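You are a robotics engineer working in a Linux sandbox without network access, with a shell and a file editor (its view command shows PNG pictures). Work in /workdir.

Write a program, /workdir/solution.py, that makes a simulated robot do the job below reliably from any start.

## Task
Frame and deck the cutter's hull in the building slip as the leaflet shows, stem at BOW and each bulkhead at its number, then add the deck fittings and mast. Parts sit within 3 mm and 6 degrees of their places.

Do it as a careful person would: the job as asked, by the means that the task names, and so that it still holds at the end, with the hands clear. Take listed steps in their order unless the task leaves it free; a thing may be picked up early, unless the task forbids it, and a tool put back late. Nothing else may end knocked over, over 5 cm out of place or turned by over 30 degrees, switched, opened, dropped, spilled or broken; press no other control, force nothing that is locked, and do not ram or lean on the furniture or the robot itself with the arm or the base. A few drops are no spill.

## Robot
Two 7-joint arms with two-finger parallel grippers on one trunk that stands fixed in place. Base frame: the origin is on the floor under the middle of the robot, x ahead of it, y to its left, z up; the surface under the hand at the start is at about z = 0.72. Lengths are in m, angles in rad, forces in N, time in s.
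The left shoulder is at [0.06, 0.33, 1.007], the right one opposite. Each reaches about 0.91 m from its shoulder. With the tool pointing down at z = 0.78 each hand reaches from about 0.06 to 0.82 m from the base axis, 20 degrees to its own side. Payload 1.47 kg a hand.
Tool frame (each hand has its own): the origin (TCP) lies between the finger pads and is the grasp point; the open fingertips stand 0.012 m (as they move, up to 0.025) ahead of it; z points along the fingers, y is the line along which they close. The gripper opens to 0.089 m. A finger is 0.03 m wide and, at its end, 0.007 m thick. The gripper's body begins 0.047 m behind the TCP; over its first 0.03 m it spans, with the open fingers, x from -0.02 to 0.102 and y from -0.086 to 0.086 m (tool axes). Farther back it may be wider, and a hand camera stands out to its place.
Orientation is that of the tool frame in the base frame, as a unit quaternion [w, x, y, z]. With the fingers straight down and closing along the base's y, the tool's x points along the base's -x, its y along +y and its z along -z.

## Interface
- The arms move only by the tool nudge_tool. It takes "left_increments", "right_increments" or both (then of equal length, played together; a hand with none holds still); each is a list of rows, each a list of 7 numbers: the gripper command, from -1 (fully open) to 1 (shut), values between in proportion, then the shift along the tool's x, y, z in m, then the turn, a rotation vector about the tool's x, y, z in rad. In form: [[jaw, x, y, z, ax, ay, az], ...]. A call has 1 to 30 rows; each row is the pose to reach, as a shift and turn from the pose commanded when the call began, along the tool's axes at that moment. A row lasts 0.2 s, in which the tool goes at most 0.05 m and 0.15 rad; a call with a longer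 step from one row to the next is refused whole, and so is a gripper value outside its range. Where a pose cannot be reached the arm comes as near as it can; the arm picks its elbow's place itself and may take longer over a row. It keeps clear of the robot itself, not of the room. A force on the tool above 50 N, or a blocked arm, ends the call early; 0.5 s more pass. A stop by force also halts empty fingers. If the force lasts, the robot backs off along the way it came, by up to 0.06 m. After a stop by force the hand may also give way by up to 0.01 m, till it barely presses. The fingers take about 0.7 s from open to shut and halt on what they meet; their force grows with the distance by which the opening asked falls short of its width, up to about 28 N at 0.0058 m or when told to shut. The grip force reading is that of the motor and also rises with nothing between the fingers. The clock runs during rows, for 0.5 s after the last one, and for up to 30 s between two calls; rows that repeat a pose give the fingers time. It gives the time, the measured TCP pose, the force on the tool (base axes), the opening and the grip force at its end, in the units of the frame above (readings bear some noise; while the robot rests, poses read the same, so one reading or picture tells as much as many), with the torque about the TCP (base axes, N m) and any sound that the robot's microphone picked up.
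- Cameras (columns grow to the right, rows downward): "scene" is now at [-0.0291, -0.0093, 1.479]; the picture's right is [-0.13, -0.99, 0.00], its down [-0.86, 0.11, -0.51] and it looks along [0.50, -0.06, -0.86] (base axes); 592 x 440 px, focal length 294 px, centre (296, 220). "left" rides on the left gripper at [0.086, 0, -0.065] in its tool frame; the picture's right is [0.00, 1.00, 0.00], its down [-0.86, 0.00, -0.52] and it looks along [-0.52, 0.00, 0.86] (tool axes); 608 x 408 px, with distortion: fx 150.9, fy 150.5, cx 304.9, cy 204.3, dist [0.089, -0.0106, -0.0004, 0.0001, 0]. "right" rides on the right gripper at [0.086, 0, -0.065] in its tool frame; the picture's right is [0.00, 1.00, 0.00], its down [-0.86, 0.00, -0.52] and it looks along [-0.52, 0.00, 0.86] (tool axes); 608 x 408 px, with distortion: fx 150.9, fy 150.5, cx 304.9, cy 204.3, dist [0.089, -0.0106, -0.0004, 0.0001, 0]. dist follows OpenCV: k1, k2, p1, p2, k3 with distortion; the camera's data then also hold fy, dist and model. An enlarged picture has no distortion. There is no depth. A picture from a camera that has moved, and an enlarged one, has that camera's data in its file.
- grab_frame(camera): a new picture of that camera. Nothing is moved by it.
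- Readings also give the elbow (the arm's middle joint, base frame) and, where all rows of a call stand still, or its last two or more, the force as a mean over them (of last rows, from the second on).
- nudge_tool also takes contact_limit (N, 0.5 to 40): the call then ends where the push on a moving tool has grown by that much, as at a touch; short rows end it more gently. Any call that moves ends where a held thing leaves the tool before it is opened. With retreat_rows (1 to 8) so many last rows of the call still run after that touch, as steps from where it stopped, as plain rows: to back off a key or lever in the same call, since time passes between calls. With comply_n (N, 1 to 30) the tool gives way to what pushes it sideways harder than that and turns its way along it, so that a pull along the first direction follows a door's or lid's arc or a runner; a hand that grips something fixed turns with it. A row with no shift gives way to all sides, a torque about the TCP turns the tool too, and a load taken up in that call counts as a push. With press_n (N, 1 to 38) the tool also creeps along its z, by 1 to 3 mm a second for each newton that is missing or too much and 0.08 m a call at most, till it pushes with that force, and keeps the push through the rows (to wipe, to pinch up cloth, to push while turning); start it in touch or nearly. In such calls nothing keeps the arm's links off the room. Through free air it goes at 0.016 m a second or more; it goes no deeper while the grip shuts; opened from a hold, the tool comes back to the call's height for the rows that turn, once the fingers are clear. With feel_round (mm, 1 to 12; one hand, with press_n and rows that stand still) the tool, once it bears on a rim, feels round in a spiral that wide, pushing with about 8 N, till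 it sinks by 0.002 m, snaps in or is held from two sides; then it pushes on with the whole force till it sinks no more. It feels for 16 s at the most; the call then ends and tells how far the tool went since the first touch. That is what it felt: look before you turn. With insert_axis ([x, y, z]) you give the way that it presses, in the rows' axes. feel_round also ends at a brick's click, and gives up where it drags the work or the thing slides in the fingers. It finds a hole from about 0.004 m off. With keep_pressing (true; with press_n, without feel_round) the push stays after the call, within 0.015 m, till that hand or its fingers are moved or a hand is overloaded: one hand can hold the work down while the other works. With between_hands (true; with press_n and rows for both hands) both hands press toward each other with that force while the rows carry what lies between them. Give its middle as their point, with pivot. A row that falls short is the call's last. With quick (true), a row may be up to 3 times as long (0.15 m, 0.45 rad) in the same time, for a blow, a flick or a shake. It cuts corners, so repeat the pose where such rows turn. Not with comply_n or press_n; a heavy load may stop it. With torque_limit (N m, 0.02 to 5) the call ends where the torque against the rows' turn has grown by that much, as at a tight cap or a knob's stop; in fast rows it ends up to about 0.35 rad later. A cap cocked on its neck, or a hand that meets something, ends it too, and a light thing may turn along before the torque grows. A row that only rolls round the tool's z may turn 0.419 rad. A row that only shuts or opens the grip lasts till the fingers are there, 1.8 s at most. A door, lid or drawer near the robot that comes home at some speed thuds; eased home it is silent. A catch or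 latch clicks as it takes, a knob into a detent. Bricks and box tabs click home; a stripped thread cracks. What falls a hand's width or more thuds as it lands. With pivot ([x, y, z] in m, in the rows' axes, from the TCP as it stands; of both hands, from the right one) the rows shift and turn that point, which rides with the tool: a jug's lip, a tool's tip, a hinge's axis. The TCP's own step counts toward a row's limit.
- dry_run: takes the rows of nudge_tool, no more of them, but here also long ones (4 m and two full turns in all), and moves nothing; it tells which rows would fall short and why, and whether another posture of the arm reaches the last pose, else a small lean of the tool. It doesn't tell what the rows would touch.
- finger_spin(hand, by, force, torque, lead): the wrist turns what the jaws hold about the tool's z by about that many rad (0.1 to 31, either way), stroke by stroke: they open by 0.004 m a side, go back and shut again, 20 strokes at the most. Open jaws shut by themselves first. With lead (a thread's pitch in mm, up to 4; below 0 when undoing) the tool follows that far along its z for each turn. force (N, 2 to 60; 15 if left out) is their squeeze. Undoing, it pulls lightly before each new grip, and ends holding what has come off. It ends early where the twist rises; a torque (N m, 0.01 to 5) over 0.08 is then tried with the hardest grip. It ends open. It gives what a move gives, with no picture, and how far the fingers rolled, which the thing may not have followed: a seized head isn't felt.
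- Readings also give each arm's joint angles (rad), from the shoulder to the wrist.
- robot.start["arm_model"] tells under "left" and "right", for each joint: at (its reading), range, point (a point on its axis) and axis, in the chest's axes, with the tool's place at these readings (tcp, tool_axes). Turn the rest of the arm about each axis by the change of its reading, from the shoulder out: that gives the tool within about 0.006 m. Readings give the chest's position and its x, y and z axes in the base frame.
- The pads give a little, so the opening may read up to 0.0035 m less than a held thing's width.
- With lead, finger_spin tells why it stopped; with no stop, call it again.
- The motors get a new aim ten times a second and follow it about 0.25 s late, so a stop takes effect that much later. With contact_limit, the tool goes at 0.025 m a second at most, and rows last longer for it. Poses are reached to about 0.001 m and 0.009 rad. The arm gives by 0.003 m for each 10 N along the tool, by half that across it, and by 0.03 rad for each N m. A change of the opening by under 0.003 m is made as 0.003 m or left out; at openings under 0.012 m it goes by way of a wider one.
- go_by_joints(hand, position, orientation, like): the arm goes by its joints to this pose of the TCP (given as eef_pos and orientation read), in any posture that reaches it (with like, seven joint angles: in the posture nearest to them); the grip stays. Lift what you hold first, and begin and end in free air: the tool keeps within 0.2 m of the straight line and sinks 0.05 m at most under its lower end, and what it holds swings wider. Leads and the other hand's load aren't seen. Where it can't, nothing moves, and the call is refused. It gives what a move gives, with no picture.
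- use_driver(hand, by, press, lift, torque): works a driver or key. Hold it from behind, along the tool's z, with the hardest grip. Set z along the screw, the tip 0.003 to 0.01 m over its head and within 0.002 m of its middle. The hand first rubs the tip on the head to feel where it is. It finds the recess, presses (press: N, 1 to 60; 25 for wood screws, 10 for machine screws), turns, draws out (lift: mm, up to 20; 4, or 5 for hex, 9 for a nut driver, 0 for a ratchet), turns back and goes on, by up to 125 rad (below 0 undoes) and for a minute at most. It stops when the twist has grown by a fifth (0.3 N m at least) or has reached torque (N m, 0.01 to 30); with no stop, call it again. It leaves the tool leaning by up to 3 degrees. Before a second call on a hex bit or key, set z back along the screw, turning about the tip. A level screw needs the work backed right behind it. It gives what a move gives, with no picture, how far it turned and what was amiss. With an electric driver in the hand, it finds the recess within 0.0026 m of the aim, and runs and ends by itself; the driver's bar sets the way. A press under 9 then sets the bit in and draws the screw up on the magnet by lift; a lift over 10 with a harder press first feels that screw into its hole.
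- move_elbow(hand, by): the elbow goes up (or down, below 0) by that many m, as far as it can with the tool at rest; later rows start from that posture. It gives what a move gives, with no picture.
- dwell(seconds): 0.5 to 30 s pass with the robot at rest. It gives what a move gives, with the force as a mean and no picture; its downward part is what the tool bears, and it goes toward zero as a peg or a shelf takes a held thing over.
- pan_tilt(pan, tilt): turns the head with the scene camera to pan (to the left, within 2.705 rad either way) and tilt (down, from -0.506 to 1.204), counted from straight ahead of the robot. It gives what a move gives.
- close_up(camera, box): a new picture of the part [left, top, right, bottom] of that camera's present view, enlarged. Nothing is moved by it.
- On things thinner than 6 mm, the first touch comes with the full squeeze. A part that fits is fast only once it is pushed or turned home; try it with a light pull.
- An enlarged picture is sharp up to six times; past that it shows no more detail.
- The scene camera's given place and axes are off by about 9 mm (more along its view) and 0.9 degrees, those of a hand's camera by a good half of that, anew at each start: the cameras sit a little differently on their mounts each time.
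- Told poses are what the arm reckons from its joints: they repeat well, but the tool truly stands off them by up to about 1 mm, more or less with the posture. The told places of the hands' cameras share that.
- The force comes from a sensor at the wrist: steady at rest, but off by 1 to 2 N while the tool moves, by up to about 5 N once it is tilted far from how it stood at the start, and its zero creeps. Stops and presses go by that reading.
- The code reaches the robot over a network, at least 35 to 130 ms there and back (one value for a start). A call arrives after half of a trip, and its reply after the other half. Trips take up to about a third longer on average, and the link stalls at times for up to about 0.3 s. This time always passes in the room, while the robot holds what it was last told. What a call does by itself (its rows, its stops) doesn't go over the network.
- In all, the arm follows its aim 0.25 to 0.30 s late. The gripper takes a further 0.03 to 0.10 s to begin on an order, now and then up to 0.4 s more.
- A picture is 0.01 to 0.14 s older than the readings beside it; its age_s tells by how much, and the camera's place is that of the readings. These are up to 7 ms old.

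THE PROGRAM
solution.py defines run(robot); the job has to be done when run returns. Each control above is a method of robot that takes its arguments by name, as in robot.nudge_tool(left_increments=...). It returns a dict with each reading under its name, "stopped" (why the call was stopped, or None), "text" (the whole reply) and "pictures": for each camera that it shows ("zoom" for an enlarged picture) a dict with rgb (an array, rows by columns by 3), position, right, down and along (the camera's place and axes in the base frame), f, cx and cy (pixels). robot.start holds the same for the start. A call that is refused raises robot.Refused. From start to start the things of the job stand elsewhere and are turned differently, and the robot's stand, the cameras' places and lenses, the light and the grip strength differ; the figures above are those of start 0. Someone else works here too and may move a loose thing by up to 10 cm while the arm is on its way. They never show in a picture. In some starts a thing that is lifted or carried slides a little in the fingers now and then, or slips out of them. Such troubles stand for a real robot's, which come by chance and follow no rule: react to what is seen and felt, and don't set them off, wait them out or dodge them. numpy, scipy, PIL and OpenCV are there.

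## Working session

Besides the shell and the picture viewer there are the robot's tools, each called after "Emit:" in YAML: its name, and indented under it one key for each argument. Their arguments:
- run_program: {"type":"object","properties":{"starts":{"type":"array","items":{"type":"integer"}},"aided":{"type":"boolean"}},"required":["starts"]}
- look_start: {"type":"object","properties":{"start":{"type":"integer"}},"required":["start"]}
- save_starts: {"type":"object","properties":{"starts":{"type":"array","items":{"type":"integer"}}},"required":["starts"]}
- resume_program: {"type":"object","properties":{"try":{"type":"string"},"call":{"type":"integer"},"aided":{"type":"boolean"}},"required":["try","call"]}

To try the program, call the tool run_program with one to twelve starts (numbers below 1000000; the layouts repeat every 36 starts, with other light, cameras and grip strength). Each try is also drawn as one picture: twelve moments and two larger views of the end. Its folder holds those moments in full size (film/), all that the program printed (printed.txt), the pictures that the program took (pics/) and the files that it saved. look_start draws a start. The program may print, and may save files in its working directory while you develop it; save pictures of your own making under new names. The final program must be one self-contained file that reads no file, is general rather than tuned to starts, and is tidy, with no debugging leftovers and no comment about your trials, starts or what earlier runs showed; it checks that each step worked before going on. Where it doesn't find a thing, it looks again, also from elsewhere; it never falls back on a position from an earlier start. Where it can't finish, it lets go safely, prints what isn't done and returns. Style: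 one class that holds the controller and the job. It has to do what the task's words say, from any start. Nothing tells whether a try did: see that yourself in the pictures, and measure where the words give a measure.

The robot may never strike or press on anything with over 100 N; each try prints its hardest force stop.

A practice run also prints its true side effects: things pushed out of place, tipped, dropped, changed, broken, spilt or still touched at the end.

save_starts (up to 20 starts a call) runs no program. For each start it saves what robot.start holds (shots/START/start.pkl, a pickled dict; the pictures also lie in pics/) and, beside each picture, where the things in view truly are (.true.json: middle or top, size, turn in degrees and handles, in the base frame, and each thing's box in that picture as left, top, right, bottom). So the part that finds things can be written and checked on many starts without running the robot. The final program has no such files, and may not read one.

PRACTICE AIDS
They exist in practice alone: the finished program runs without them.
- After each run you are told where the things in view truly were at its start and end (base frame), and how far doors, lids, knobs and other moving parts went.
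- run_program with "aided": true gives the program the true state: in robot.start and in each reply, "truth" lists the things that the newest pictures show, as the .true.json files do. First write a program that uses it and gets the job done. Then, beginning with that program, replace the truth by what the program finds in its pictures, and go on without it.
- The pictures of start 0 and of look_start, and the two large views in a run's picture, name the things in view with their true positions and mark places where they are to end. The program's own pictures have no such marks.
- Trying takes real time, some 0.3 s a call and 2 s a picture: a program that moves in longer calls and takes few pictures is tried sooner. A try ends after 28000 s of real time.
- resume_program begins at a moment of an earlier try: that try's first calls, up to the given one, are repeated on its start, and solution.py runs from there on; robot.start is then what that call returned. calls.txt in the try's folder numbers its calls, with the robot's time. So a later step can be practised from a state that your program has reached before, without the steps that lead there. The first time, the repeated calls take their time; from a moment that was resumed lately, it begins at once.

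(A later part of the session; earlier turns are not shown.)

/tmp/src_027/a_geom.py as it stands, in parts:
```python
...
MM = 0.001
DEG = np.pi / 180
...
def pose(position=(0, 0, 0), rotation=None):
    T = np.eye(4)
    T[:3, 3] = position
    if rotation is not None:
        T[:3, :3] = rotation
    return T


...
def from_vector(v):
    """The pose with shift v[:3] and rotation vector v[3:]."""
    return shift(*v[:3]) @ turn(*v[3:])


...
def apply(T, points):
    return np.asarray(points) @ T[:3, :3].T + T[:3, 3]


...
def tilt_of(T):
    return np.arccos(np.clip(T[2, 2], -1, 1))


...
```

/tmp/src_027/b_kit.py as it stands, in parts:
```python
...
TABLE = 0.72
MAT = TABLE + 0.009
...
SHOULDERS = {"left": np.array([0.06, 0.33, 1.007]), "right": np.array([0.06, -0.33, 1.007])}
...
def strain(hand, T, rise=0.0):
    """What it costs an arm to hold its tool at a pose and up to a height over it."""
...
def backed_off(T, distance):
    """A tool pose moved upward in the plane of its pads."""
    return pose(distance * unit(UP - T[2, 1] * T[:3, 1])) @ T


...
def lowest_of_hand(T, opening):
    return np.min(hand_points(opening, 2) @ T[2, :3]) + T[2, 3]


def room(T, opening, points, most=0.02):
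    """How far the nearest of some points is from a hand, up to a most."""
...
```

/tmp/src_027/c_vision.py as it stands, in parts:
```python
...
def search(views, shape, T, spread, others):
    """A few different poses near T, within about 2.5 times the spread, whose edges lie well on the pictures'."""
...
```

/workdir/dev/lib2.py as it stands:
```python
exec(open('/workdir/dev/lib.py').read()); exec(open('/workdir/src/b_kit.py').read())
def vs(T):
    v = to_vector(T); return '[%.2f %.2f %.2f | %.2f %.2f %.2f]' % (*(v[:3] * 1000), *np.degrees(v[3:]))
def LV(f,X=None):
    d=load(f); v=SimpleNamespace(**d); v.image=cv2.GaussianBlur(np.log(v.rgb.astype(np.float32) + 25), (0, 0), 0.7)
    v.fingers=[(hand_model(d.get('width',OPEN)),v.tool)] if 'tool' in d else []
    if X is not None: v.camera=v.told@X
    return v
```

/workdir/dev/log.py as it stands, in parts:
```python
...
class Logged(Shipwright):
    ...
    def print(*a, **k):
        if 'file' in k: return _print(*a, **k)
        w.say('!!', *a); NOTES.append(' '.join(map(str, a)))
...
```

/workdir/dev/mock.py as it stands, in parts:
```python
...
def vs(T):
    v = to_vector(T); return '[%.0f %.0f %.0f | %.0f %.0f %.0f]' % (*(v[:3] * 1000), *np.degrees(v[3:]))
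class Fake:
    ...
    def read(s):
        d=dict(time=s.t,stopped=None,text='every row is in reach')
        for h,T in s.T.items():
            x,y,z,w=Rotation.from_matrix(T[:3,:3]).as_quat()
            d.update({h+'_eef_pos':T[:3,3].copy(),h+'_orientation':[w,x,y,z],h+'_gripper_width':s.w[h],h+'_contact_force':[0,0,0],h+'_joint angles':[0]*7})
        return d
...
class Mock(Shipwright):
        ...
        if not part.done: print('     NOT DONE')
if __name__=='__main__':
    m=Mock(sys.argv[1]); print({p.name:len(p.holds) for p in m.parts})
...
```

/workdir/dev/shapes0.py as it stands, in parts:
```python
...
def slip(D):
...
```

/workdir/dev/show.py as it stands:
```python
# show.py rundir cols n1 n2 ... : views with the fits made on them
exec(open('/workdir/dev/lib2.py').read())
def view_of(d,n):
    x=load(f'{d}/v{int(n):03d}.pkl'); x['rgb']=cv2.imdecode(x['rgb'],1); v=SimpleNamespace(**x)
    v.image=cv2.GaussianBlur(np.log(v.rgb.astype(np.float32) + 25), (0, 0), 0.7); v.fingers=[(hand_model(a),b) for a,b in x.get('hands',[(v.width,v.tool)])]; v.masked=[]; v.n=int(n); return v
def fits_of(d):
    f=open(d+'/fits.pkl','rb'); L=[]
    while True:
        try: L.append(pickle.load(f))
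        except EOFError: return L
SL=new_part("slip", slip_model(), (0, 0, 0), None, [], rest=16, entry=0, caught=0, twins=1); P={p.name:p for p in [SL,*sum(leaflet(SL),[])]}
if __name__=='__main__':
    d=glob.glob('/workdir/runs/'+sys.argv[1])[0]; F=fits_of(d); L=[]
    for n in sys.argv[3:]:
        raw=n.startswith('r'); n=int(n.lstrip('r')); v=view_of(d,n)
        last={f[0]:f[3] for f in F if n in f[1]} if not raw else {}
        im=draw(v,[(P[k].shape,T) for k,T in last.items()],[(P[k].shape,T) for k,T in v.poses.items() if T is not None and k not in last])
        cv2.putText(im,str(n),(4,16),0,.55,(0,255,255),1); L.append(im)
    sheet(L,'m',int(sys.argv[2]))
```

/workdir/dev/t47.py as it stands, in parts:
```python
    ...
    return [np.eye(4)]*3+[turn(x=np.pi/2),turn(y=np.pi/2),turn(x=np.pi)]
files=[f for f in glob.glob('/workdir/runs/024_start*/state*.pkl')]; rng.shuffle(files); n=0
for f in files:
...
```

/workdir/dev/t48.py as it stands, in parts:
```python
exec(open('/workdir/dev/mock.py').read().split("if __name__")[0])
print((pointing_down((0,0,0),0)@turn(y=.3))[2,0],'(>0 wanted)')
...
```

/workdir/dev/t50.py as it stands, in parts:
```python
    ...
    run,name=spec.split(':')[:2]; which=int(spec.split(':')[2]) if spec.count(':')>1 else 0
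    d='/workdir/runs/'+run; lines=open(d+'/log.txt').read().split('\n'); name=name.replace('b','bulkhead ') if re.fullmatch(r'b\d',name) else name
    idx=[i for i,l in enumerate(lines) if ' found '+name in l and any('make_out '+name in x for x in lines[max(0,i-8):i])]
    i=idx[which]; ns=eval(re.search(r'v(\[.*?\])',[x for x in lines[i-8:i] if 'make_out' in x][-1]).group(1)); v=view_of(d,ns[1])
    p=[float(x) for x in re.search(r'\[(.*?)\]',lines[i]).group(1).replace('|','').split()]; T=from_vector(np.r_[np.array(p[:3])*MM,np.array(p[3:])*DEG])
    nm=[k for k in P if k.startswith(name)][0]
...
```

View /workdir/pics/m.png

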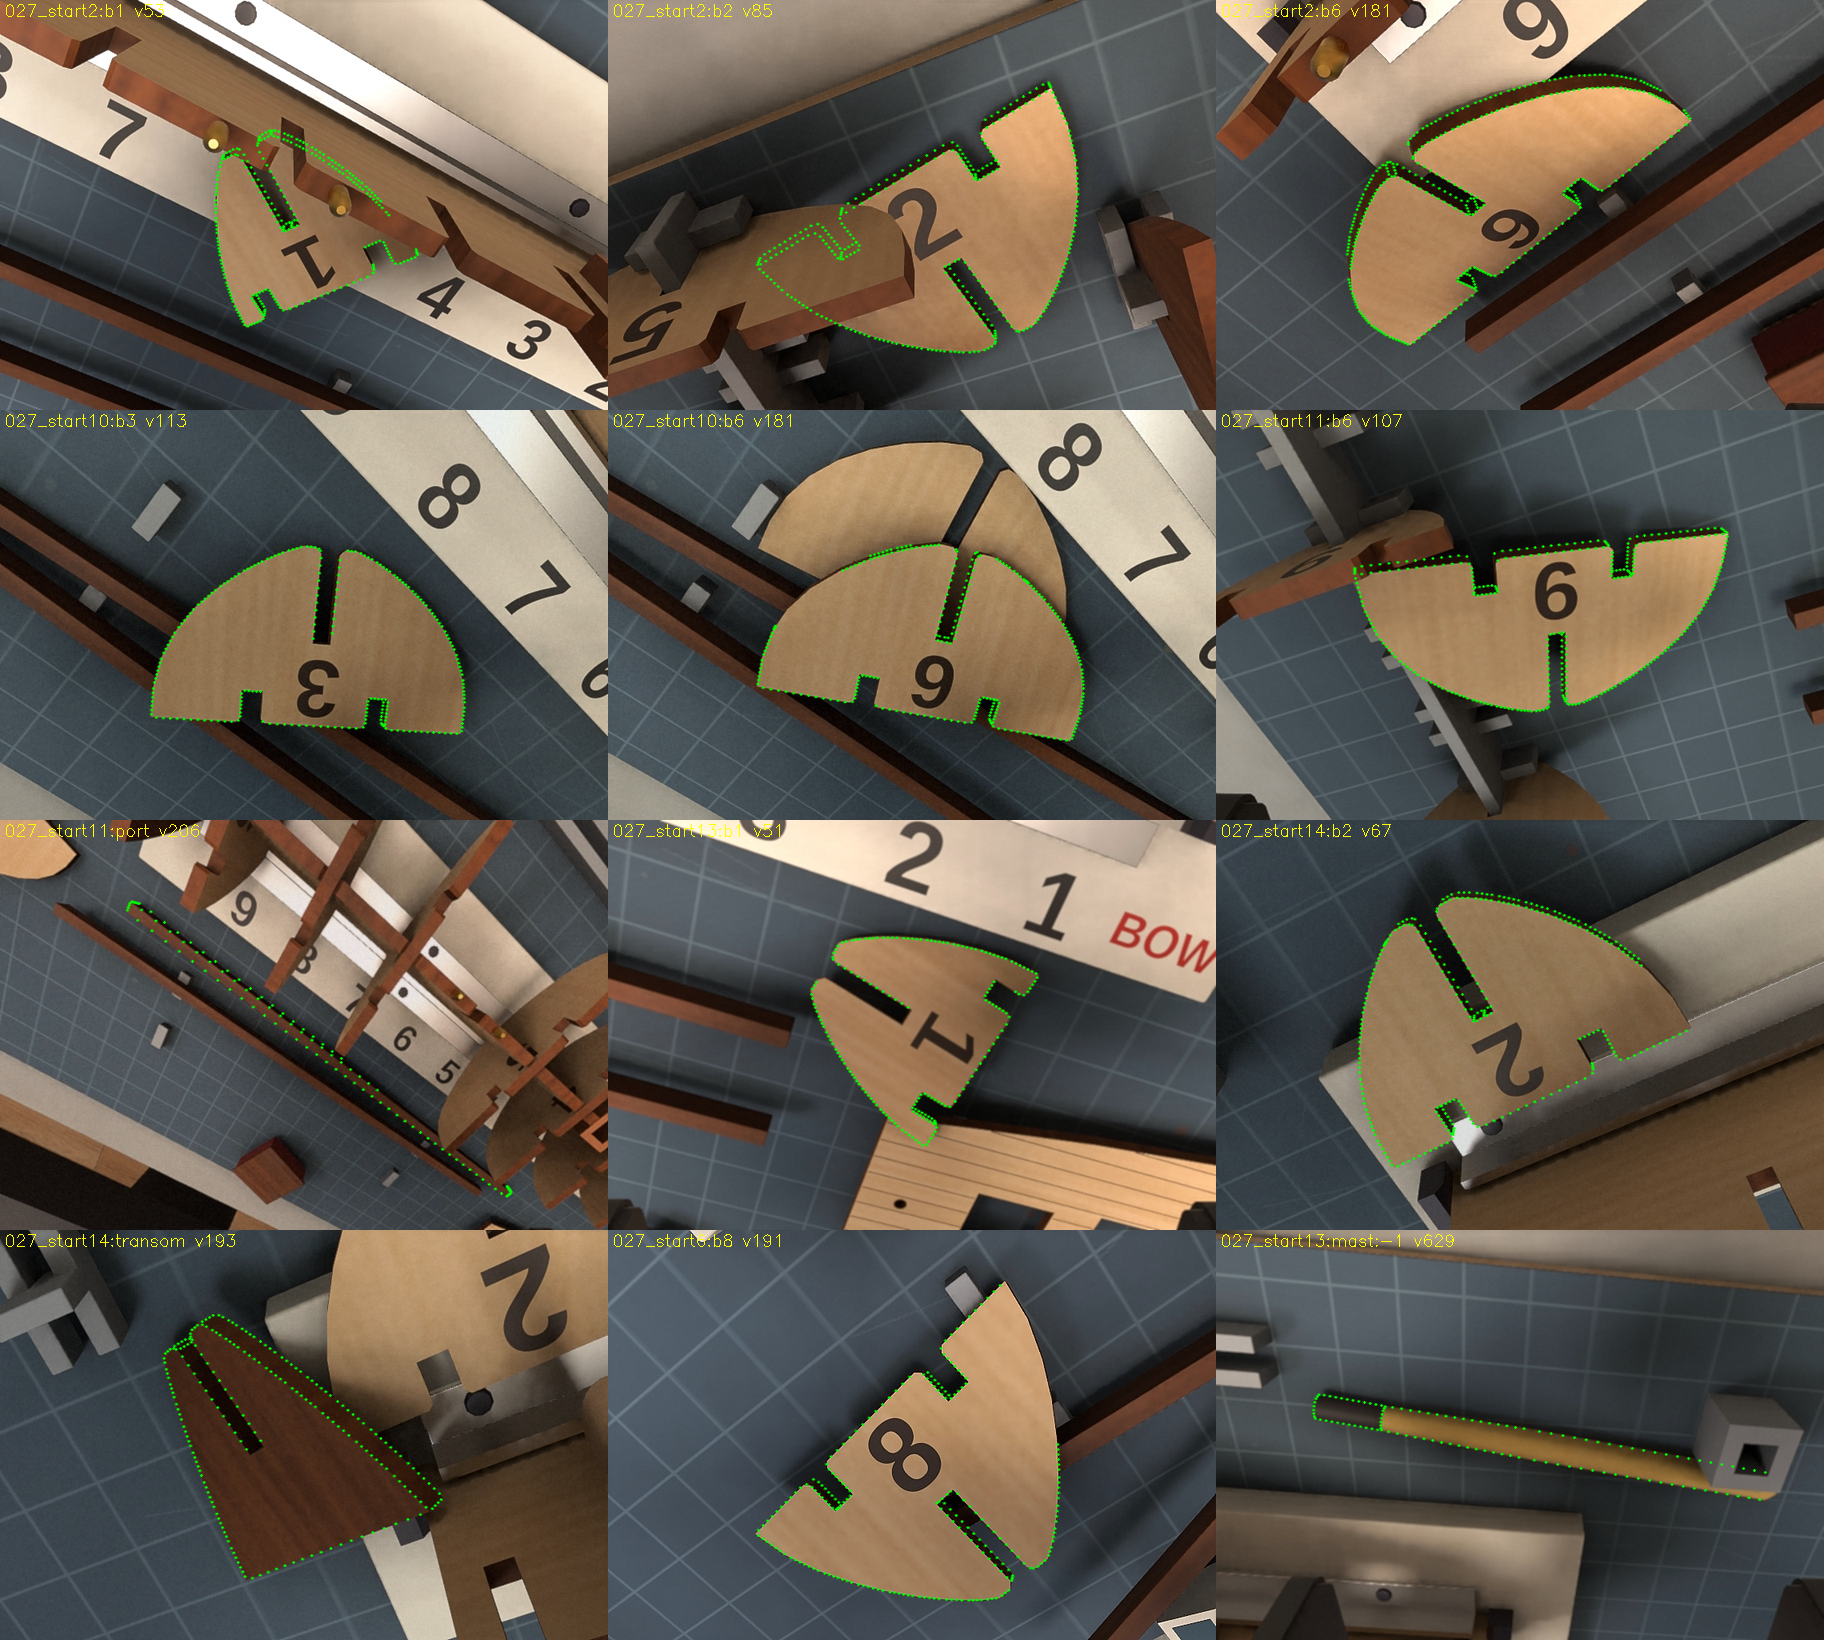

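```bash
cd /workdir; cat > dev/t51.py <<'E'
# why no plan
import re
exec(open('/workdir/dev/mock.py').read().split("if __name__")[0])
def case(spec):
    run,name=spec.split(':')[:2]; which=int(spec.split(':')[2]) if spec.count(':')>1 else 0
    d='/workdir/runs/'+run; lines=open(d+'/log.txt').read().split('\n'); name=name.replace('b','bulkhead ') if re.fullmatch(r'b\d',name) else name
    i=[i for i,l in enumerate(lines) if ' NOPLAN '+name in l][which]; n=int(lines[i].split()[0])
    f=max(x for x in glob.glob(d+'/state*.pkl') if int(x[-8:-4])<=n); s=Mock(f); p=[q for q in s.parts if q.name.startswith(name)][0]
    v=[float(x) for x in re.search(r'\[(.*?)\]',lines[i]).group(1).replace('|','').split()]; p.pose=s.slip.pose@from_vector(np.r_[np.array(v[:3])*MM,np.array(v[3:])*DEG]); p.sure=True
    return s,p
if __name__=='__main__':
  for spec in sys.argv[1:]:
    s,p=case(spec); T=p.pose; print('==',spec,vs(T))
    corners = apply(T, p.shape.corners); floor = np.clip(corners[:, 2].min(), TABLE, MAT); out=[]
    for h in p.holds:
        tool=T@h.pose
        if tool[2,2]<-.45:
            low=lowest_of_hand(tool,h.opening)-floor
            r=min((min(room(P,h.opening,apply(o.pose,o.shape.skin[::3]),.02) for P in (tool,backed_off(tool,.03))),o.name) for o in [s.slip,*s.parts] if o is not p and o.pose is not None)
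            out.append((min(low-.001,r[0]-.0003),h.family,'lean %.0f low %.1f room %.1f %s strain %.1f %.1f'%(180-np.degrees(tilt_of(tool)),low*1e3,r[0]*1e3,r[1],*[strain(k,tool,p.lift) for k in SHOULDERS])))
    for o in sorted(out,key=lambda o:-o[0])[:4]: print('   ',o[1],o[2])
E
OMP_NUM_THREADS=1 python3 dev/t51.py 027_start2:b1 027_start2:b2 027_start2:b6 027_start10:b3 027_start11:b6 027_start11:port 027_start13:b1 027_start14:b2 027_start14:transom 027_start6:b8 027_start1:b1 027_start1:b3 027_start1:b8
```

```text
== 027_start2:b1 [403 -152 748 | 97 47 -90]
    (0, 0, -27, 0) lean 4 low 18.5 room -6.4 keel strain 0.1 0.2
    (0, 0, -27, 0) lean 4 low 18.5 room -6.4 keel strain 1.8 0.3
    (0, 0, -27, 0) lean 4 low 17.3 room -6.5 keel strain 0.1 0.2
    (0, 0, -27, 0) lean 4 low 17.3 room -6.5 keel strain 1.8 0.3
== 027_start2:b2 [557 144 732 | -9 90 9]
    (0, 0, -27, 0) lean 0 low 2.9 room -1.5 bulkhead 5 strain 0.1 0.2
    (0, 0, -27, 0) lean 0 low 4.1 room -1.5 bulkhead 5 strain 0.1 0.2
    (0, 0, -27, 0) lean 0 low 2.9 room -1.5 bulkhead 5 strain 0.2 0.1
    (0, 0, -27, 0) lean 0 low 4.1 room -1.5 bulkhead 5 strain 0.2 0.1
== 027_start2:b6 [366 42 732 | 4 -114 2]
    (0, 0, -27, 0) lean 24 low -1.8 room -3.3 starboard stringer strain inf 0.8
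    (0, 0, -27, 0) lean 24 low -0.7 room -3.3 starboard stringer strain inf 0.8
    (0, 0, -27, 0) lean 24 low -1.8 room -3.3 starboard stringer strain 0.8 inf
    (0, 0, -27, 0) lean 24 low -0.7 room -3.3 starboard stringer strain 0.8 inf
== 027_start10:b3 [342 -56 747 | 90 37 -123]
    (0, 0, -27, 0) lean 17 low -4.2 room -8.4 keel strain inf 0.6
    (0, 0, -27, 0) lean 17 low 0.1 room -8.4 keel strain inf 0.6
    (0, 0, -27, 0) lean 17 low 1.2 room -8.4 keel strain inf 0.6
    (0, 0, -27, 0) lean 17 low 1.2 room -8.5 keel strain 0.5 0.6
== 027_start11:b6 [453 193 747 | 27 84 -2]
    (0, 0, -27, 0) lean 17 low 14.5 room -2.1 bulkhead 8 strain 0.6 2.5
    (0, 0, -27, 0) lean 17 low 14.5 room -2.1 bulkhead 8 strain 0.7 0.5
    (0, 0, -27, 0) lean 17 low 12.8 room -2.9 bulkhead 8 strain 0.6 2.5
    (0, 0, -27, 0) lean 17 low 11.1 room -2.9 bulkhead 8 strain 0.6 2.5
== 027_start11:port [425 -59 739 | -1 1 -92]
    (-18.5, 0, 0, 0) lean 18 low 3.0 room -3.1 starboard stringer strain 0.6 0.7
    (-18.5, 0, 0, 0) lean 18 low 3.0 room -3.1 starboard stringer strain 0.8 0.6
    (19.5, 0, 0, 0) lean 18 low 2.9 room -3.1 starboard stringer strain 0.7 0.6
    (19.5, 0, 0, 0) lean 18 low 2.9 room -3.1 starboard stringer strain 0.6 0.7
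== 027_start13:b1 [351 -246 733 | 95 47 -96]
    (0, 0, -27, 0) lean 0 low 4.7 room -3.4 aft deck strain 1.5 0.2
    (0, 0, -27, 0) lean 0 low 4.7 room -3.5 aft deck strain 1.4 0.2
    (0, 0, -27, 0) lean 0 low 4.7 room -3.5 aft deck strain 1.4 0.2
    (0, 0, -27, 0) lean 0 low 3.5 room -4.4 aft deck strain 1.5 0.2
== 027_start14:b2 [467 107 750 | 1 -86 1]
    (0, 0, -27, 0) lean 4 low 16.2 room -8.3 keel strain 0.3 0.2
    (0, 0, -27, 0) lean 4 low 16.2 room -8.3 keel strain 0.2 0.3
    (0, 0, -27, 0) lean 4 low 16.2 room -8.3 keel strain 0.3 0.2
    (0, 0, -27, 0) lean 4 low 16.2 room -8.3 keel strain 0.2 0.3
== 027_start14:transom [445 161 751 | 89 -18 -110]
    (0, 0, -27, 0) lean 38 low 0.2 room 4.4 slip strain 1.7 inf
    (0, 0, -27, 0) lean 38 low 0.2 room 4.4 slip strain 1.7 inf
    (0, 0, -27, 0) lean 38 low -0.7 room 3.3 slip strain 1.7 inf
    (0, 0, -27, 0) lean 38 low -0.7 room 3.3 slip strain 1.7 inf
== 027_start6:b8 [452 52 741 | -6 105 8]
    (0, 0, -27, 0) lean 16 low 9.9 room -3.0 starboard stringer strain 0.5 0.6
    (0, 0, -27, 0) lean 16 low 9.9 room -3.0 starboard stringer strain 0.6 0.5
    (0, 0, -27, 0) lean 16 low 8.7 room -3.1 starboard stringer strain 0.5 0.6
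    (0, 0, -27, 0) lean 16 low 8.7 room -3.1 starboard stringer strain 0.6 0.5
== 027_start1:b1 [321 -290 747 | 72 65 -114]
    (0, 0, -27, 0) lean 26 low 1.9 room -6.0 keel strain 3.3 1.1
    (0, 0, -27, 0) lean 26 low 0.8 room -6.0 keel strain 3.2 1.1
    (0, 0, -27, 0) lean 26 low -3.3 room -6.6 port stringer strain 3.2 1.1
    (0, 0, -27, 0) lean 26 low -1.5 room -9.5 keel strain 3.4 1.1
== 027_start1:b3 [367 -208 741 | -6 -100 -8]
    (0, 0, -27, 0) lean 10 low 9.9 room -3.5 port stringer strain 0.5 0.3
    (0, 0, -27, 0) lean 10 low 10.1 room -3.5 port stringer strain 0.5 0.3
    (0, 0, -27, 0) lean 10 low 11.1 room -3.5 port stringer strain 0.5 0.3
    (0, 0, -27, 0) lean 10 low 10.9 room -3.5 port stringer strain 0.6 0.3
== 027_start1:b8 [326 -129 732 | -8 -113 -6]
    (0, 0, -27, 0) lean 23 low -0.4 room -2.1 starboard stringer strain inf 0.7
    (0, 0, -27, 0) lean 23 low -0.4 room -2.1 starboard stringer strain 0.8 inf
    (0, 0, -27, 0) lean 23 low -1.5 room -2.1 starboard stringer strain inf 0.7
    (0, 0, -27, 0) lean 23 low -1.5 room -2.1 starboard stringer strain 0.8 inf
```

```bash
cd /workdir; python3 - <<'E'
import re,glob
import numpy as np
for d in sorted(glob.glob('runs/027_*')):
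    L=open(d+'/log.txt').read().split('\n')
    for i,l in enumerate(L):
        if ' DRAG ' in l:
            name=re.search(r'DRAG (.*?) \[',l).group(1); j=max(k for k in range(i) if 'NOPLAN' in L[k])
            cre=[re.search(r'left (\S+) F (\[.*?\])',x).groups() for x in L[j:i] if 'creep left' in x]
            f0=[x for x in L[:j] if ' found '+name in x][-1]; f1=[x for x in L[i:] if ' found '+name in x][:1]
            num=lambda x: np.array([float(v) for v in re.search(r'\[(.*?)\]',x).group(1).replace('|','').split()])
            if d[-2:] in('t2','11','13','14','t4','t7'): print(d[14:],name[-6:],np.round(num(l)),'moved',np.round(num(f1[0])[:3]-num(f0)[:3]) if f1 else None,[c[0]+' '+re.sub(' +',' ',c[1]) for c in cre],l.split('lean')[1][:3])
E
```

```text
11 head 6 [-53. -30.  -1.] moved [-1. -5. -8.] ['5.86 [-0.3 -0.2 -0.3]', '1.05 [-0.2 0.1 -0.6]']  0 
11 head 6 [  8. -29.   0.] moved [-0. -1.  0.] ['4.55 [-0.2 -0.1 0. ]', '0.12 [-0.2 0. -0.8]']  0 
11 head 6 [  7. -29.   0.] moved [ 0. -0. -0.] ['4.31 [-0.3 0. 0.1]', '1.16 [-0.5 0.2 -0.4]']  0 
11 head 6 [  8. -28.   0.] moved [ 0. -0.  0.] ['4.71 [-0.6 -0.4 0.2]', '0.71 [-0.4 0.3 -0.4]']  0 
11 head 6 [  7. -29.   1.] moved None ['4.23 [-0.6 0. 0. ]', '1.23 [-0.2 0. -0.8]']  0 
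11 head 7 [ -0. -30.  -0.] moved [ 2. -0.  0.] ['6.23 [-0.2 0.1 -0.1]', '0.20 [-0.5 -0.1 -0.5]']  0 
11 ringer [15. 58. -0.] moved [16. 26. -0.] ['5.14 [-0.1 0. -1. ]', '0.73 [-0.1 0.3 -0.3]']  30
11 ringer [-8. 29.  0.] moved [3. 1. 0.] ['4.93 [-0.4 0.3 -0.8]', '0.46 [-0.3 -0.1 -0.9]']  30
11 ringer [-10.  38.  -0.] moved [ 2. -0. -0.] ['6.20 [ 0. -0.3 -0.4]', '0.52 [-0.3 0. -1. ]']  45
11 ringer [-16.  26.  -1.] moved [ 0.  2. -7.] ['5.34 [-0.1 -0.4 1. ]', '1.58 [ 0. -0.5 0.3]']  45
11 ringer [-7. 28.  1.] moved None ['6.54 [ 0.2 -0.5 0.9]', '1.69 [ 0.4 -2.2 4.2]']  45
13 head 1 [ 10. -38.   2.] moved [  8. -27.  -0.] ['1.98 [-0.2 -1.4 0.7]', '1.75 [-0.4 0.8 4. ]']  0 
13 head 1 [ 1. 28.  2.] moved [ 0. 27. -0.] ['2.99 [ 0.3 -0.2 0.9]', '2.27 [-0.3 -2.5 5.6]']  0 
13 head 1 [  0. -29.   2.] moved [  1. -25.   0.] ['3.19 [ 0.5 -0.4 1.3]', '2.16 [0. 2.1 5.7]']  0 
13 head 1 [ 0. 29.  2.] moved None ['3.11 [ 0.4 -0.3 0.8]', '2.14 [ 0.6 -2.6 5.8]']  0 
13 head 5 [  1. 149.   1.] moved [  7. 127.  -0.] ['3.37 [ 0.1 -1.3 0.1]', '1.60 [ 0.6 -3.5 4.7]']  0 
13 mast [   1. -113.   -0.] moved [ -0. -11.  -1.] ['2.50 [-0.1 -0.1 1.9]', '16.50 [-0.4 0.1 1. ]']  15
13 mast [   0. -120.   -1.] moved [ -1. -11.  -0.] ['3.14 [-0.6 0.3 1.8]', '0.64 [-0.4 0. 1. ]']  15
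13 mast [ -0. -86.   1.] moved [  5. -64.   1.] ['3.21 [-0.9 -0.3 1.8]', '23.64 [-0.8 1.9 4.2]']  0 
14 head 2 [30. 52.  0.] moved [-0.  0. -0.] ['4.30 [-0.1 0.3 1.7]', '0.36 [0.1 0.4 0.8]']  0 
14 head 2 [30. 52. -0.] moved [0. 0. 0.] ['4.74 [0.1 1.1 1.3]', '0.50 [0. 0.8 1. ]']  0 
14 head 2 [1. 1. 1.] moved [ 0. -0. -0.] ['4.28 [-0.3 0.8 2.1]', '58.15 [-0.2 1.9 4.1]']  0 
14 head 2 [30. 52. -0.] moved [-0. -0. -0.] ['4.41 [0. 1. 2.2]', '0.46 [-0.2 0.8 1.1]']  0 
14 head 2 [30. 51. -0.] moved None ['4.82 [0. 0.7 1.4]', '0.79 [-0.1 0.7 1.4]']  0 
14 ransom [60. 34.  0.] moved [ 0. -0. -0.] ['7.57 [0.4 1.2 1.8]', '0.60 [0.2 1. 1.6]']  0 
14 ransom [60. 35.  0.] moved [-0.  0. -0.] ['7.61 [0.5 1.2 1.4]', '0.39 [0.5 1.1 1.5]']  0 
14 ransom [60. 35.  0.] moved [0. 0. 0.] ['7.21 [-0.1 1.4 2.1]', '0.34 [0.2 1.1 1.2]']  0 
14 ransom [61. 35.  0.] moved [ 0.  0. -0.] ['7.13 [0. 1.8 1.8]', '0.65 [0.1 1. 1.2]']  0 
14 ransom [61. 35.  0.] moved None ['6.83 [-0.1 1.6 1.5]', '0.66 [0.3 0.8 0.9]']  0 
2 head 1 [-29.  -0.   0.] moved [-0. -0. -0.] ['4.11 [-0.3 -0.9 1.2]', '0.89 [ 0.2 -0.7 0.2]']  0 
2 head 1 [-31.   0.  -0.] moved [-0. -0. -0.] ['4.25 [-0.2 -1.2 0.1]', '0.51 [ 0.3 -0.8 -0.1]']  0 
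2 head 1 [-30.   0.   0.] moved [-0. -0. -0.] ['4.60 [-0.1 -1. 0.6]', '0.24 [ 0.2 -1. -0.3]']  0 
2 head 1 [-30.  -0.  -0.] moved [-0.  0. -0.] ['4.74 [-0.3 -0.9 0.8]', '0.51 [ 0.4 -1. -0.1]']  0 
2 head 1 [-30.  -0.  -0.] moved None ['5.02 [-0.7 -1.8 3. ]', '0.37 [ 0.2 -0.9 -0.1]']  0 
2 head 2 [-31.   2.   1.] moved [-8. -3.  1.] ['4.58 [ 0.3 -0.9 0.3]', '29.08 [-1. -1.2 3.7]']  0 
2 head 2 [-0. 22.  1.] moved [ 1. -1. -0.] ['3.55 [-0.4 0.2 -0.4]', '7.84 [-1.7 2.5 4. ]']  0 
2 head 2 [ 42. -24.   1.] moved [16. -6. -0.] ['4.34 [ 0.1 -0.7 0.4]', '1.80 [-2.1 0.1 3.6]']  0 
2 head 6 [ 1. 80.  0.] moved [-3.  3.  6.] ['5.17 [-0.5 -0.7 -0.1]', '0.99 [-0.3 -0.8 -0.8]']  0 
2 head 6 [ 6. 11.  3.] moved [ 3.  3. -6.] ['5.07 [-0.3 0.3 0.7]', '58.03 [-0.1 1.9 3.1]']  1 
2 head 6 [-0.  9.  1.] moved [1. 0. 0.] ['5.38 [-0.8 -1.2 -0.1]', '61.21 [-0.9 0.3 1.6]']  0 
2 head 6 [ 1. 70. -0.] moved [-3.  1.  5.] ['6.08 [-0.6 -0.6 -0.3]', '0.90 [-0.5 -0.7 -1.1]']  0 
2 head 6 [15. 58. -0.] moved None ['5.56 [-0.3 0.1 0.3]', '0.72 [ 0.1 0.2 -0.3]']  0 
4 head 7 [-60. -35.  -0.] moved [-1. -1. -0.] ['3.90 [-0.1 -0.2 0.5]', '0.60 [ 0.3 -0.1 -0.3]']  0 
4 head 7 [-20. -35.  -0.] moved [ 0. -0.  0.] ['4.30 [ 0.3 -0.1 1. ]', '0.62 [ 0.3 0.1 -0.2]']  0 
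4 e deck [  7. -29.   1.] moved [  3. -13.  -1.] ['4.34 [0.3 1.7 1.8]', '1.13 [-0.7 3.6 4.3]']  0 
7 ringer [-1. 60. -1.] moved [16. 17.  0.] ['5.40 [-0.6 0.9 1.1]', '1.23 [-0.5 0.2 0.1]']  30
```

```bash
cd /workdir; for d in runs/0[01]* runs/02[0-6]*; do [ -f $d/log.txt ] && grep -H -B6 -E "slipped|turned in the" $d/log.txt | grep -E "seized|slipped|turned in|DROP" | cut -c6-130; done | grep -v DROP | head -60; grep -l "moved" runs/*/printed.txt | head; cat runs/024_start9/printed.txt | head -20
```

```text
015_start15/log.txt: 345  573.4 !! the bulkhead 2 slipped from the fingers.
017_start8/log.txt: 401 1663.0 !! the companion slipped from the fingers.
021_start8/log.txt- 337 1575.3    seized grating right w 43.9 F [-0.9  0.6  0.1]
021_start8/log.txt: 339 1579.6 !! Setback: the grating slipped from the fingers.
024_start0/log.txt- 220  453.3    seized bulkhead 1 right w 5.1 F [ 0.  -0.1 -0.3]
024_start0/log.txt: 221  455.2 !! Setback: the bulkhead 1 slipped from the fingers.
024_start12/log.txt- 160  336.4    seized keel right w 4.8 F [-0.1  0.1  0.2]
024_start12/log.txt: 161  338.9 !! Setback: the keel slipped from the fingers.
024_start15/log.txt- 218  420.4    seized bulkhead 1 right w 5.2 F [ 0.4  0.  -0.5]
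024_start15/log.txt: 220  425.4 !! Setback: the bulkhead 1 slipped from the fingers.
024_start9/log.txt-1155 2035.8    seized mast right w 8.4 F [-0.3  0.5 -0.2]
024_start9/log.txt:1157 2040.4 !! Setback: the mast slipped from the fingers.
Setback: the fingers did not close on the aft deck. Setback: the fingers did not close on the aft deck. Setback: the mast slipped from the fingers. Setback: there is no way to take the mast. Setback: there is no way to take the mast. Setback: there is no way to take the mast. Setback: there is no way to take the mast. Setback: there is no way to take the mast. Setback: there is no way to take the mast. Setback: there is no way to take the mast. Stopped: a part could not be fitted. Not fitted: ['mast']
done 19 calls 1177 time 2093.9 cpu 334
```

```bash
cd /workdir; grep -nE "DRAG|STOP|base |=====|!!|CHECK" runs/027_start6/log.txt | awk -F: '$1>0' | grep -A70 "DROP\|===== bulkhead 8" | grep -E "DRAG|STOP|base |!!|CHECK" | head -50 | cut -c1-190
```

```text
331:1036 2026.3 !! Setback: the bulkhead 8 slipped from the fingers.
341:1066 2107.4 DRAG bulkhead 8 [-20.0484  77.5241   0.6379] lean 0 cpu 3
351:1092 2183.3 DRAG bulkhead 8 [ 0.0447 50.0676  0.7261] lean 0 cpu 3
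359:1115 2247.7    STOP left stopped in row 20 (left hand): the force on the tool changed by as much as  F [-0.2  0.3  1.1] w 0.0
362:1118 2253.6 DRAG bulkhead 8 [ 8.928  28.6626  1.2049] lean 0 cpu 3
370:1146 2329.1    STOP right stopped in row 21 (right hand): the force on the tool changed by as much as F [-0.3  0.4  0.6] w 0.0
373:1149 2335.3 DRAG bulkhead 8 [-0.413  29.6786  1.4968] lean 15 cpu 3
382:1190 2421.9    STOP left stopped in row 13 (left hand): the force on the tool changed by as much as  F [2.5 0.5 1.2] w 0.0632
387:1195 2431.4 !! Setback: the fingers did not close on the bulkhead 8.
392:1208 2451.7 !! Setback: the bulkhead 9 is not where it was.
405:1250 2548.2    base keel v[229] d [-1.09 0.31 -1.02 | 0.46 -0.22 -0.03] sh 0.46/0.46 n 249 sd 0.15 0.35 0.32 0.27 0.17 0.08
406:1251 2548.2    base keel v[230] d [-1.13 -4.05 1.46 | 0.25 -0.01 0.01] sh 0.41/0.41 n 259 sd 1.02 0.25 1.01 0.16 0.16 0.06
409:1254 2551.4    base keel v[231] d [-1.35 0.54 1.31 | 0.28 -0.01 -0.31] sh 0.39/0.41 n 241 sd 0.15 0.32 0.38 0.27 0.17 0.08
410:1255 2551.4    base keel v[232] d [1.88 -4.98 -0.61 | 0.12 0.20 -0.09] sh 0.41/0.43 n 204 sd 0.97 0.24 1.00 0.16 0.17 0.05
413:1259 2558.8    STOP left stopped in row 14 (left hand): the force on the tool changed by as much as  F [-0.3  2.  -0.8] w 0.0047
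415:1261 2561.5    STOP left stopped in row 5 (left hand): the force on the tool changed by as much as w F [-0.3  3.3 -0.6] w 0.0047
417:1263 2564.4    STOP left stopped in row 5 (left hand): the force on the tool changed by as much as w F [-0.5  3.6 -0.3] w 0.0052
419:1265 2567.7    STOP left stopped in row 7 (left hand): the force on the tool changed by as much as w F [-0.5  3.6 -0.5] w 0.0052
421:1267 2571.1    STOP left stopped in row 8 (left hand): the force on the tool changed by as much as w F [-0.1  1.4  0.3] w 0.0052
423:1269 2573.5    STOP left stopped in row 4 (left hand): the force on the tool changed by as much as w F [ 2.  -0.3 -0.6] w 0.0052
425:1271 2576.0    STOP left stopped in row 4 (left hand): the force on the tool changed by as much as w F [-0.2  0.3  0.6] w 0.0047
427:1273 2578.7    STOP left stopped in row 4 (left hand): the force on the tool changed by as much as w F [-0.3 -0.3  0.1] w 0.0047
429:1275 2581.3    STOP left stopped in row 4 (left hand): the force on the tool changed by as much as w F [-0.2  0.3  0.2] w 0.0047
431:1277 2583.8    STOP left stopped in row 3 (left hand): the force on the tool changed by as much as w F [-0.3 -0.6 -0.8] w 0.0047
433:1279 2586.6    STOP left stopped in row 5 (left hand): the force on the tool changed by as much as w F [-0.3  0.4  0.3] w 0.0052
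435:1281 2589.3    STOP left stopped in row 4 (left hand): the force on the tool changed by as much as w F [-0.2 -0.2  0.2] w 0.0052
437:1283 2591.8    STOP left stopped in row 4 (left hand): the force on the tool changed by as much as w F [-0.3  0.5 -0.3] w 0.0052
439:1285 2594.4    STOP left stopped in row 4 (left hand): the force on the tool changed by as much as w F [ 1.3 -1.2 -0.7] w 0.0047
441:1287 2596.7    STOP left stopped in row 4 (left hand): the force on the tool changed by as much as w F [ 0.6 -0.5 -0.7] w 0.0047
443:1289 2599.3    STOP left stopped in row 4 (left hand): the force on the tool changed by as much as w F [ 0.  -0.4 -0.2] w 0.0047
445:1291 2601.8    STOP left stopped in row 5 (left hand): the force on the tool changed by as much as w F [-0.3  0.   0.3] w 0.0047
447:1293 2604.4    STOP left stopped in row 4 (left hand): the force on the tool changed by as much as w F [-0.3  0.8 -0.4] w 0.0047
449:1295 2607.1    STOP left stopped in row 4 (left hand): the force on the tool changed by as much as w F [-0.3  1.7 -0.3] w 0.0047
451:1297 2609.6    STOP left stopped in row 3 (left hand): the force on the tool changed by as much as w F [-0.5 -1.2 -2.2] w 0.0047
453:1299 2612.0    base keel v[233] d [-0.82 0.04 0.29 | -0.85 0.13 0.04] sh 0.37/0.37 n 266 sd 0.16 0.31 0.37 0.26 0.17 0.07
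454:1300 2612.0    base keel v[234] d [-0.31 -3.87 -0.35 | 0.27 -0.05 0.07] sh 0.41/0.43 n 227 sd 0.99 0.25 1.00 0.15 0.17 0.06
457:1305 2617.2    base keel v[235] d [1.48 -0.97 -0.60 | -1.93 -0.20 0.27] sh 0.42/0.43 n 242 sd 0.16 0.37 0.40 0.26 0.17 0.08
458:1306 2617.2    base keel v[236] d [-3.69 -5.37 0.86 | 0.13 -0.24 -0.41] sh 0.36/0.36 n 223 sd 0.98 0.27 0.98 0.15 0.16 0.06
461:1310 2621.2    base keel v[237] d [0.59 -0.09 -1.53 | -1.50 -0.22 0.45] sh 0.42/0.44 n 222 sd 0.16 0.36 0.41 0.25 0.17 0.08
462:1311 2621.2    base keel v[238] d [0.23 -5.50 -1.53 | 0.02 -0.06 -0.05] sh 0.36/0.39 n 219 sd 0.98 0.27 0.98 0.13 0.16 0.06
465:1314 2624.3    base keel v[239] d [0.10 0.54 0.82 | -1.67 0.34 0.19] sh 0.43/0.42 n 247 sd 0.15 0.38 0.31 0.27 0.16 0.08
466:1315 2624.3    base keel v[240] d [0.94 -3.14 -1.92 | 0.15 0.00 0.11] sh 0.29/0.28 n 235 sd 0.94 0.30 0.95 0.14 0.16 0.06
469:1318 2630.5    STOP left stopped in row 12 (left hand): the force on the tool changed by as much as  F [0.2 0.9 0.2] w 0.0052
471:1320 2633.2    STOP left stopped in row 4 (left hand): the force on the tool changed by as much as w F [2.4 0.8 0.4] w 0.0052
473:1322 2635.8    STOP left stopped in row 4 (left hand): the force on the tool changed by as much as w F [2.4 0.9 0.1] w 0.0052
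475:1324 2638.5    STOP left stopped in row 5 (left hand): the force on the tool changed by as much as w F [ 1.3  0.8 -0.1] w 0.0052
477:1326 2641.0    STOP left stopped in row 4 (left hand): the force on the tool changed by as much as w F [1.1 1.1 0. ] w 0.0052
479:1328 2643.8    STOP left stopped in row 5 (left hand): the force on the tool changed by as much as w F [1.  1.4 0.6] w 0.0052
481:1330 2646.5    STOP left stopped in row 4 (left hand): the force on the tool changed by as much as w F [1.8 1.1 0.4] w 0.0052
483:1332 2649.3    STOP left stopped in row 5 (left hand): the force on the tool changed by as much as w F [2.5 1.  0. ] w 0.0052
```

```bash
cd /workdir; sed -n 326,404p runs/027_start6/log.txt | grep -vE "  fit" | cut -c1-170; grep -H "not where" runs/024*/log.txt | cut -c6-120
```

```text
1032 2019.1    creep left 0.77 F [0.  0.7 0.2] w 15.6
1033 2020.3    seized bulkhead 8 left w 4.7 F [0.  0.6 0.3]
1034 2023.3    creep left 0.62 F [-0.2  0.6  0. ] w 4.7
1035 2025.1 DROP bulkhead 8 3/18 [-285.99 -106.91 168.26 | -0.08 0.07 69.42]
1036 2026.3 !! Setback: the bulkhead 8 slipped from the fingers.
1036 2026.3 ===== bulkhead 8 [-0.2 -0.1  0.6  2.3  0.1  0.9  1.6] [-1.3 -0.7  0.6  2.3  0.4  1.4 -0.8]
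1047 2044.4 make_out bulkhead 8 v[187, 188, 189] [452.29 51.37 741.55 | -5.29 106.30 8.19] tilt 106 sh 1.00/0.98 n 450 col 0.66 cpu 8
1057 2070.2 make_out bulkhead 8 v[190, 191, 192] [452.38 51.92 741.48 | -137.80 -7.49 -104.41] tilt 105 sh 0.98/0.97 n 661 col 0.82 cpu 10
1057 2070.2 found bulkhead 8 [452.38 51.92 741.48 | -5.73 105.48 8.05]
1057 2070.2 NOPLAN bulkhead 8 [-194.80 -96.75 -3.53 | -86.61 77.64 68.51]
1063 2098.8    creep left 0.57 F [-0.4  0.9  0.6] w 0.0
1065 2104.6    creep left 0.88 F [-0.2  0.5  0.2] w 0.0
1066 2107.4 DRAG bulkhead 8 [-20.0484  77.5241   0.6379] lean 0 cpu 3
1066 2107.4 ===== bulkhead 8 [ 0.2 -0.   0.4  2.4  0.   0.7 -0. ] [-1.3 -0.7  0.6  2.3  0.4  1.4 -0.8]
1076 2121.6 make_out bulkhead 8 v[193, 194, 195] [449.19 67.61 731.54 | -5.15 118.40 3.22] tilt 118 sh 0.82/0.74 n 452 col 0.67 cpu 9
1085 2147.5 make_out bulkhead 8 v[196, 197, 198] [449.42 68.09 731.29 | -5.51 118.06 3.37] tilt 118 sh 0.79/0.75 n 746 col 0.72 cpu 11
1085 2147.5 found bulkhead 8 [449.42 68.09 731.29 | -5.52 118.07 3.37]
1085 2147.5 NOPLAN bulkhead 8 [-210.97 -99.72 -13.72 | -94.36 85.89 56.56]
1089 2176.2    creep left 0.36 F [-0.2  0.4  0.7] w 0.0
1091 2180.5    creep left 0.71 F [-0.1  0.2  0.3] w 0.0
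1092 2183.3 DRAG bulkhead 8 [ 0.0447 50.0676  0.7261] lean 0 cpu 3
1092 2183.3 ===== bulkhead 8 [ 0.3  0.   0.3  2.4 -0.   0.7  0. ] [-1.3 -0.7  0.6  2.3  0.4  1.4 -0.8]
1101 2196.3 make_out bulkhead 8 v[199, 200, 201] [448.86 82.50 731.91 | 124.41 -5.16 124.47] tilt 90 sh 0.89/0.89 n 501 col 0.64 cpu 7
1111 2221.5 make_out bulkhead 8 v[202, 203, 204] [449.14 82.91 732.00 | 124.43 -5.57 124.65] tilt 90 sh 0.78/0.78 n 847 col 0.76 cpu 10
1111 2221.5 found bulkhead 8 [449.14 82.91 732.00 | 4.02 89.83 -4.21]
1111 2221.5 NOPLAN bulkhead 8 [-225.79 -100.01 -13.01 | -65.42 71.50 65.40]
1115 2247.7    STOP left stopped in row 20 (left hand): the force on the tool changed by as much as  F [-0.2  0.3  1.1] w 0.0
1115 2247.7    creep left 10.19 F [-0.2  0.3  1.1] w 0.0
1117 2251.0    creep left 1.59 F [-0.2 -0.6  2.5] w 0.0
1118 2253.6 DRAG bulkhead 8 [ 8.928  28.6626  1.2049] lean 0 cpu 3
1118 2253.6 ===== bulkhead 8 [ 0.4  0.   0.1  2.4 -0.   0.7 -0. ] [-1.3 -0.7  0.6  2.3  0.4  1.4 -0.8]
1129 2268.8 make_out bulkhead 8 v[205, 206, 207] [451.40 88.53 731.89 | 123.95 -6.70 125.04] tilt 90 sh 0.91/0.91 n 488 col 0.65 cpu 7
1139 2294.0 make_out bulkhead 8 v[208, 209, 210] [451.97 89.18 732.06 | 124.38 -5.65 124.28] tilt 90 sh 0.83/0.77 n 828 col 0.78 cpu 10
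1139 2294.0 found bulkhead 8 [451.97 89.18 732.06 | 4.09 89.97 -4.52]
1139 2294.0 NOPLAN bulkhead 8 [-232.06 -97.19 -12.95 | -65.41 71.60 65.03]
1146 2329.1    STOP right stopped in row 21 (right hand): the force on the tool changed by as much as F [-0.3  0.4  0.6] w 0.0
1146 2329.1    creep left 4.11 F [-0.3  0.4  0.6] w 0.0
1148 2332.3    creep left 1.58 F [-1.1 -1.8  5.1] w 0.0
1149 2335.3 DRAG bulkhead 8 [-0.413  29.6786  1.4968] lean 15 cpu 3
1149 2335.3 ===== bulkhead 8 [ 0.4 -0.7 -0.6  2.3 -0.4  1.4 -0. ] [-1.2 -0.9  1.9  2.   1.2  0.9 -0.9]
1164 2359.8 make_out bulkhead 8 v[211, 212, 213] [451.12 114.94 732.87 | 4.16 89.89 -4.82] tilt 90 sh 0.97/0.96 n 473 col 0.66 cpu 6
1175 2385.1 make_out bulkhead 8 v[214, 215, 216] [451.44 115.10 731.93 | 124.27 -5.83 124.41] tilt 90 sh 0.91/0.84 n 884 col 0.84 cpu 10
1175 2385.1 found bulkhead 8 [451.44 115.10 731.92 | 4.22 89.86 -4.51]
1179 2402.2 PLAN bulkhead 8 left [-20.42 6.00 -27.00 | -69.28 69.28 -69.28] right [-0.00 -30.82 10.00 | -119.27 -119.27 -15.70] leans 0 15 cpu 0.9
1190 2421.9    STOP left stopped in row 13 (left hand): the force on the tool changed by as much as  F [2.5 0.5 1.2] w 0.0632
1190 2421.9    creep left 4.57 F [2.5 0.5 1.2] w 63.2
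1193 2427.6    SHORT left [-1.69 -6.59 -5.58 | 0.74 0.21 -2.35] [427.40 124.50 753.80 | -121.41 132.74 -0.18] [2.379, -0.784, -1.901, 2.334, -1.1, 0.848, -0.361] []
1195 2431.4    SHORT left [2.71 9.30 5.95 | 0.03 -0.04 -0.13] [424.52 124.02 802.33 | 120.84 -133.18 0.18] [2.26, -0.738, -1.728, 2.382, -0.993, 0.913, -0.433] []
1195 2431.4    creep left 11.36 F [-0.1  0.4 -0.2] w 62.9
1195 2431.4 !! Setback: the fingers did not close on the bulkhead 8.
1195 2431.4 LOST bulkhead 8
1195 2431.4 ===== bulkhead 9 [ 2.3 -0.7 -1.7  2.4 -1.   0.9 -0.4] [-1.2 -0.7  0.6  2.3  0.4  1.4 -0.8]
1200 2438.3 PLAN bulkhead 9 left [-0.00 26.00 4.63 | 127.28 127.28 0.00] leans 0 0 cpu 0.4
1208 2451.7 !! Setback: the bulkhead 9 is not where it was.
1208 2451.7 ===== bulkhead 9 [ 1.4  0.6 -1.2  2.2  0.7  0.9  1.3] [-1.2 -0.7  0.6  2.3  0.4  1.4 -0.8]
1218 2469.1 make_out bulkhead 9 v[221, 222, 223] [496.89 196.51 783.10 | -0.47 0.59 1.83] tilt 1 sh 0.83/0.83 n 702 col 0.83 cpu 9
1227 2494.4 make_out bulkhead 9 v[224, 225, 226] [497.26 196.41 783.80 | -0.15 0.11 1.78] tilt 0 sh 0.83/0.83 n 742 col 0.70 cpu 8
1227 2494.4 found bulkhead 9 [497.26 196.41 783.80 | -0.14 0.10 1.78]
1232 2513.8 PLAN bulkhead 9 left [-0.00 -26.00 4.63 | 127.28 127.28 0.00] leans 0 0 cpu 0.5
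1242 2532.3    creep left 0.57 F [ 0.   1.  -0.1] w 16.4
1243 2533.8    seized bulkhead 9 left w 5.2 F [ 0.   1.  -0.1]
1244 2537.2    creep left 0.85 F [-0.1  1.  -0.3] w 5.2
024_start5/log.txt: 971 1676.7 !! Setback: the grating is not where it was.
```

```bash
cd /workdir; OMP_NUM_THREADS=1 python3 dev/show.py 027_start6 3 r188 r200 r206 r212 r217 r218 r219 r220 r222; sed -n '/^1179/,/^1208/p' runs/027_start6/log.txt | grep fit | cut -c1-170; sed -n 1179,1200p runs/027_start6/calls.txt | cut -c1-150
```

```text
1186 2414.6    fit bulkhead 8 v[217, 218] d [0.23 0.19 -0.69 | 0.01 0.09 -0.02] sh 0.91/0.80 n 599 sd 0.07 0.03 0.03 0.05 0.12 0.08
1208 2451.7    fit bulkhead 9 v[219, 220] d [1.93 -5.06 -2.37 | -1.13 -1.01 1.81] sh 0.32/0.28 n 555 sd 0.04 0.05 0.08 0.10 0.09 0.07
1179 2408.3 s nudge_tool
1180 2409.3 s nudge_tool
1181 2410.3 s nudge_tool
1182 2410.4 s close_up
1183 2413.6 s nudge_tool
1184 2414.6 s nudge_tool
1185 2414.7 s close_up
1186 2416.4 s nudge_tool
1187 2417.4 s nudge_tool
1188 2418.5 s nudge_tool
1189 2421.9 s nudge_tool
1190 2423.9 s nudge_tool
1191 2426.2 s nudge_tool
1192 2427.6 s nudge_tool
1193 2430.0 s nudge_tool
1194 2431.4 s nudge_tool
1195 2436.3 s nudge_tool
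1196 2437.3 s nudge_tool
1197 2438.3 s nudge_tool
1198 2438.8 s dry_run
1199 2438.9 s dry_run
1200 2444.4 s nudge_tool
```

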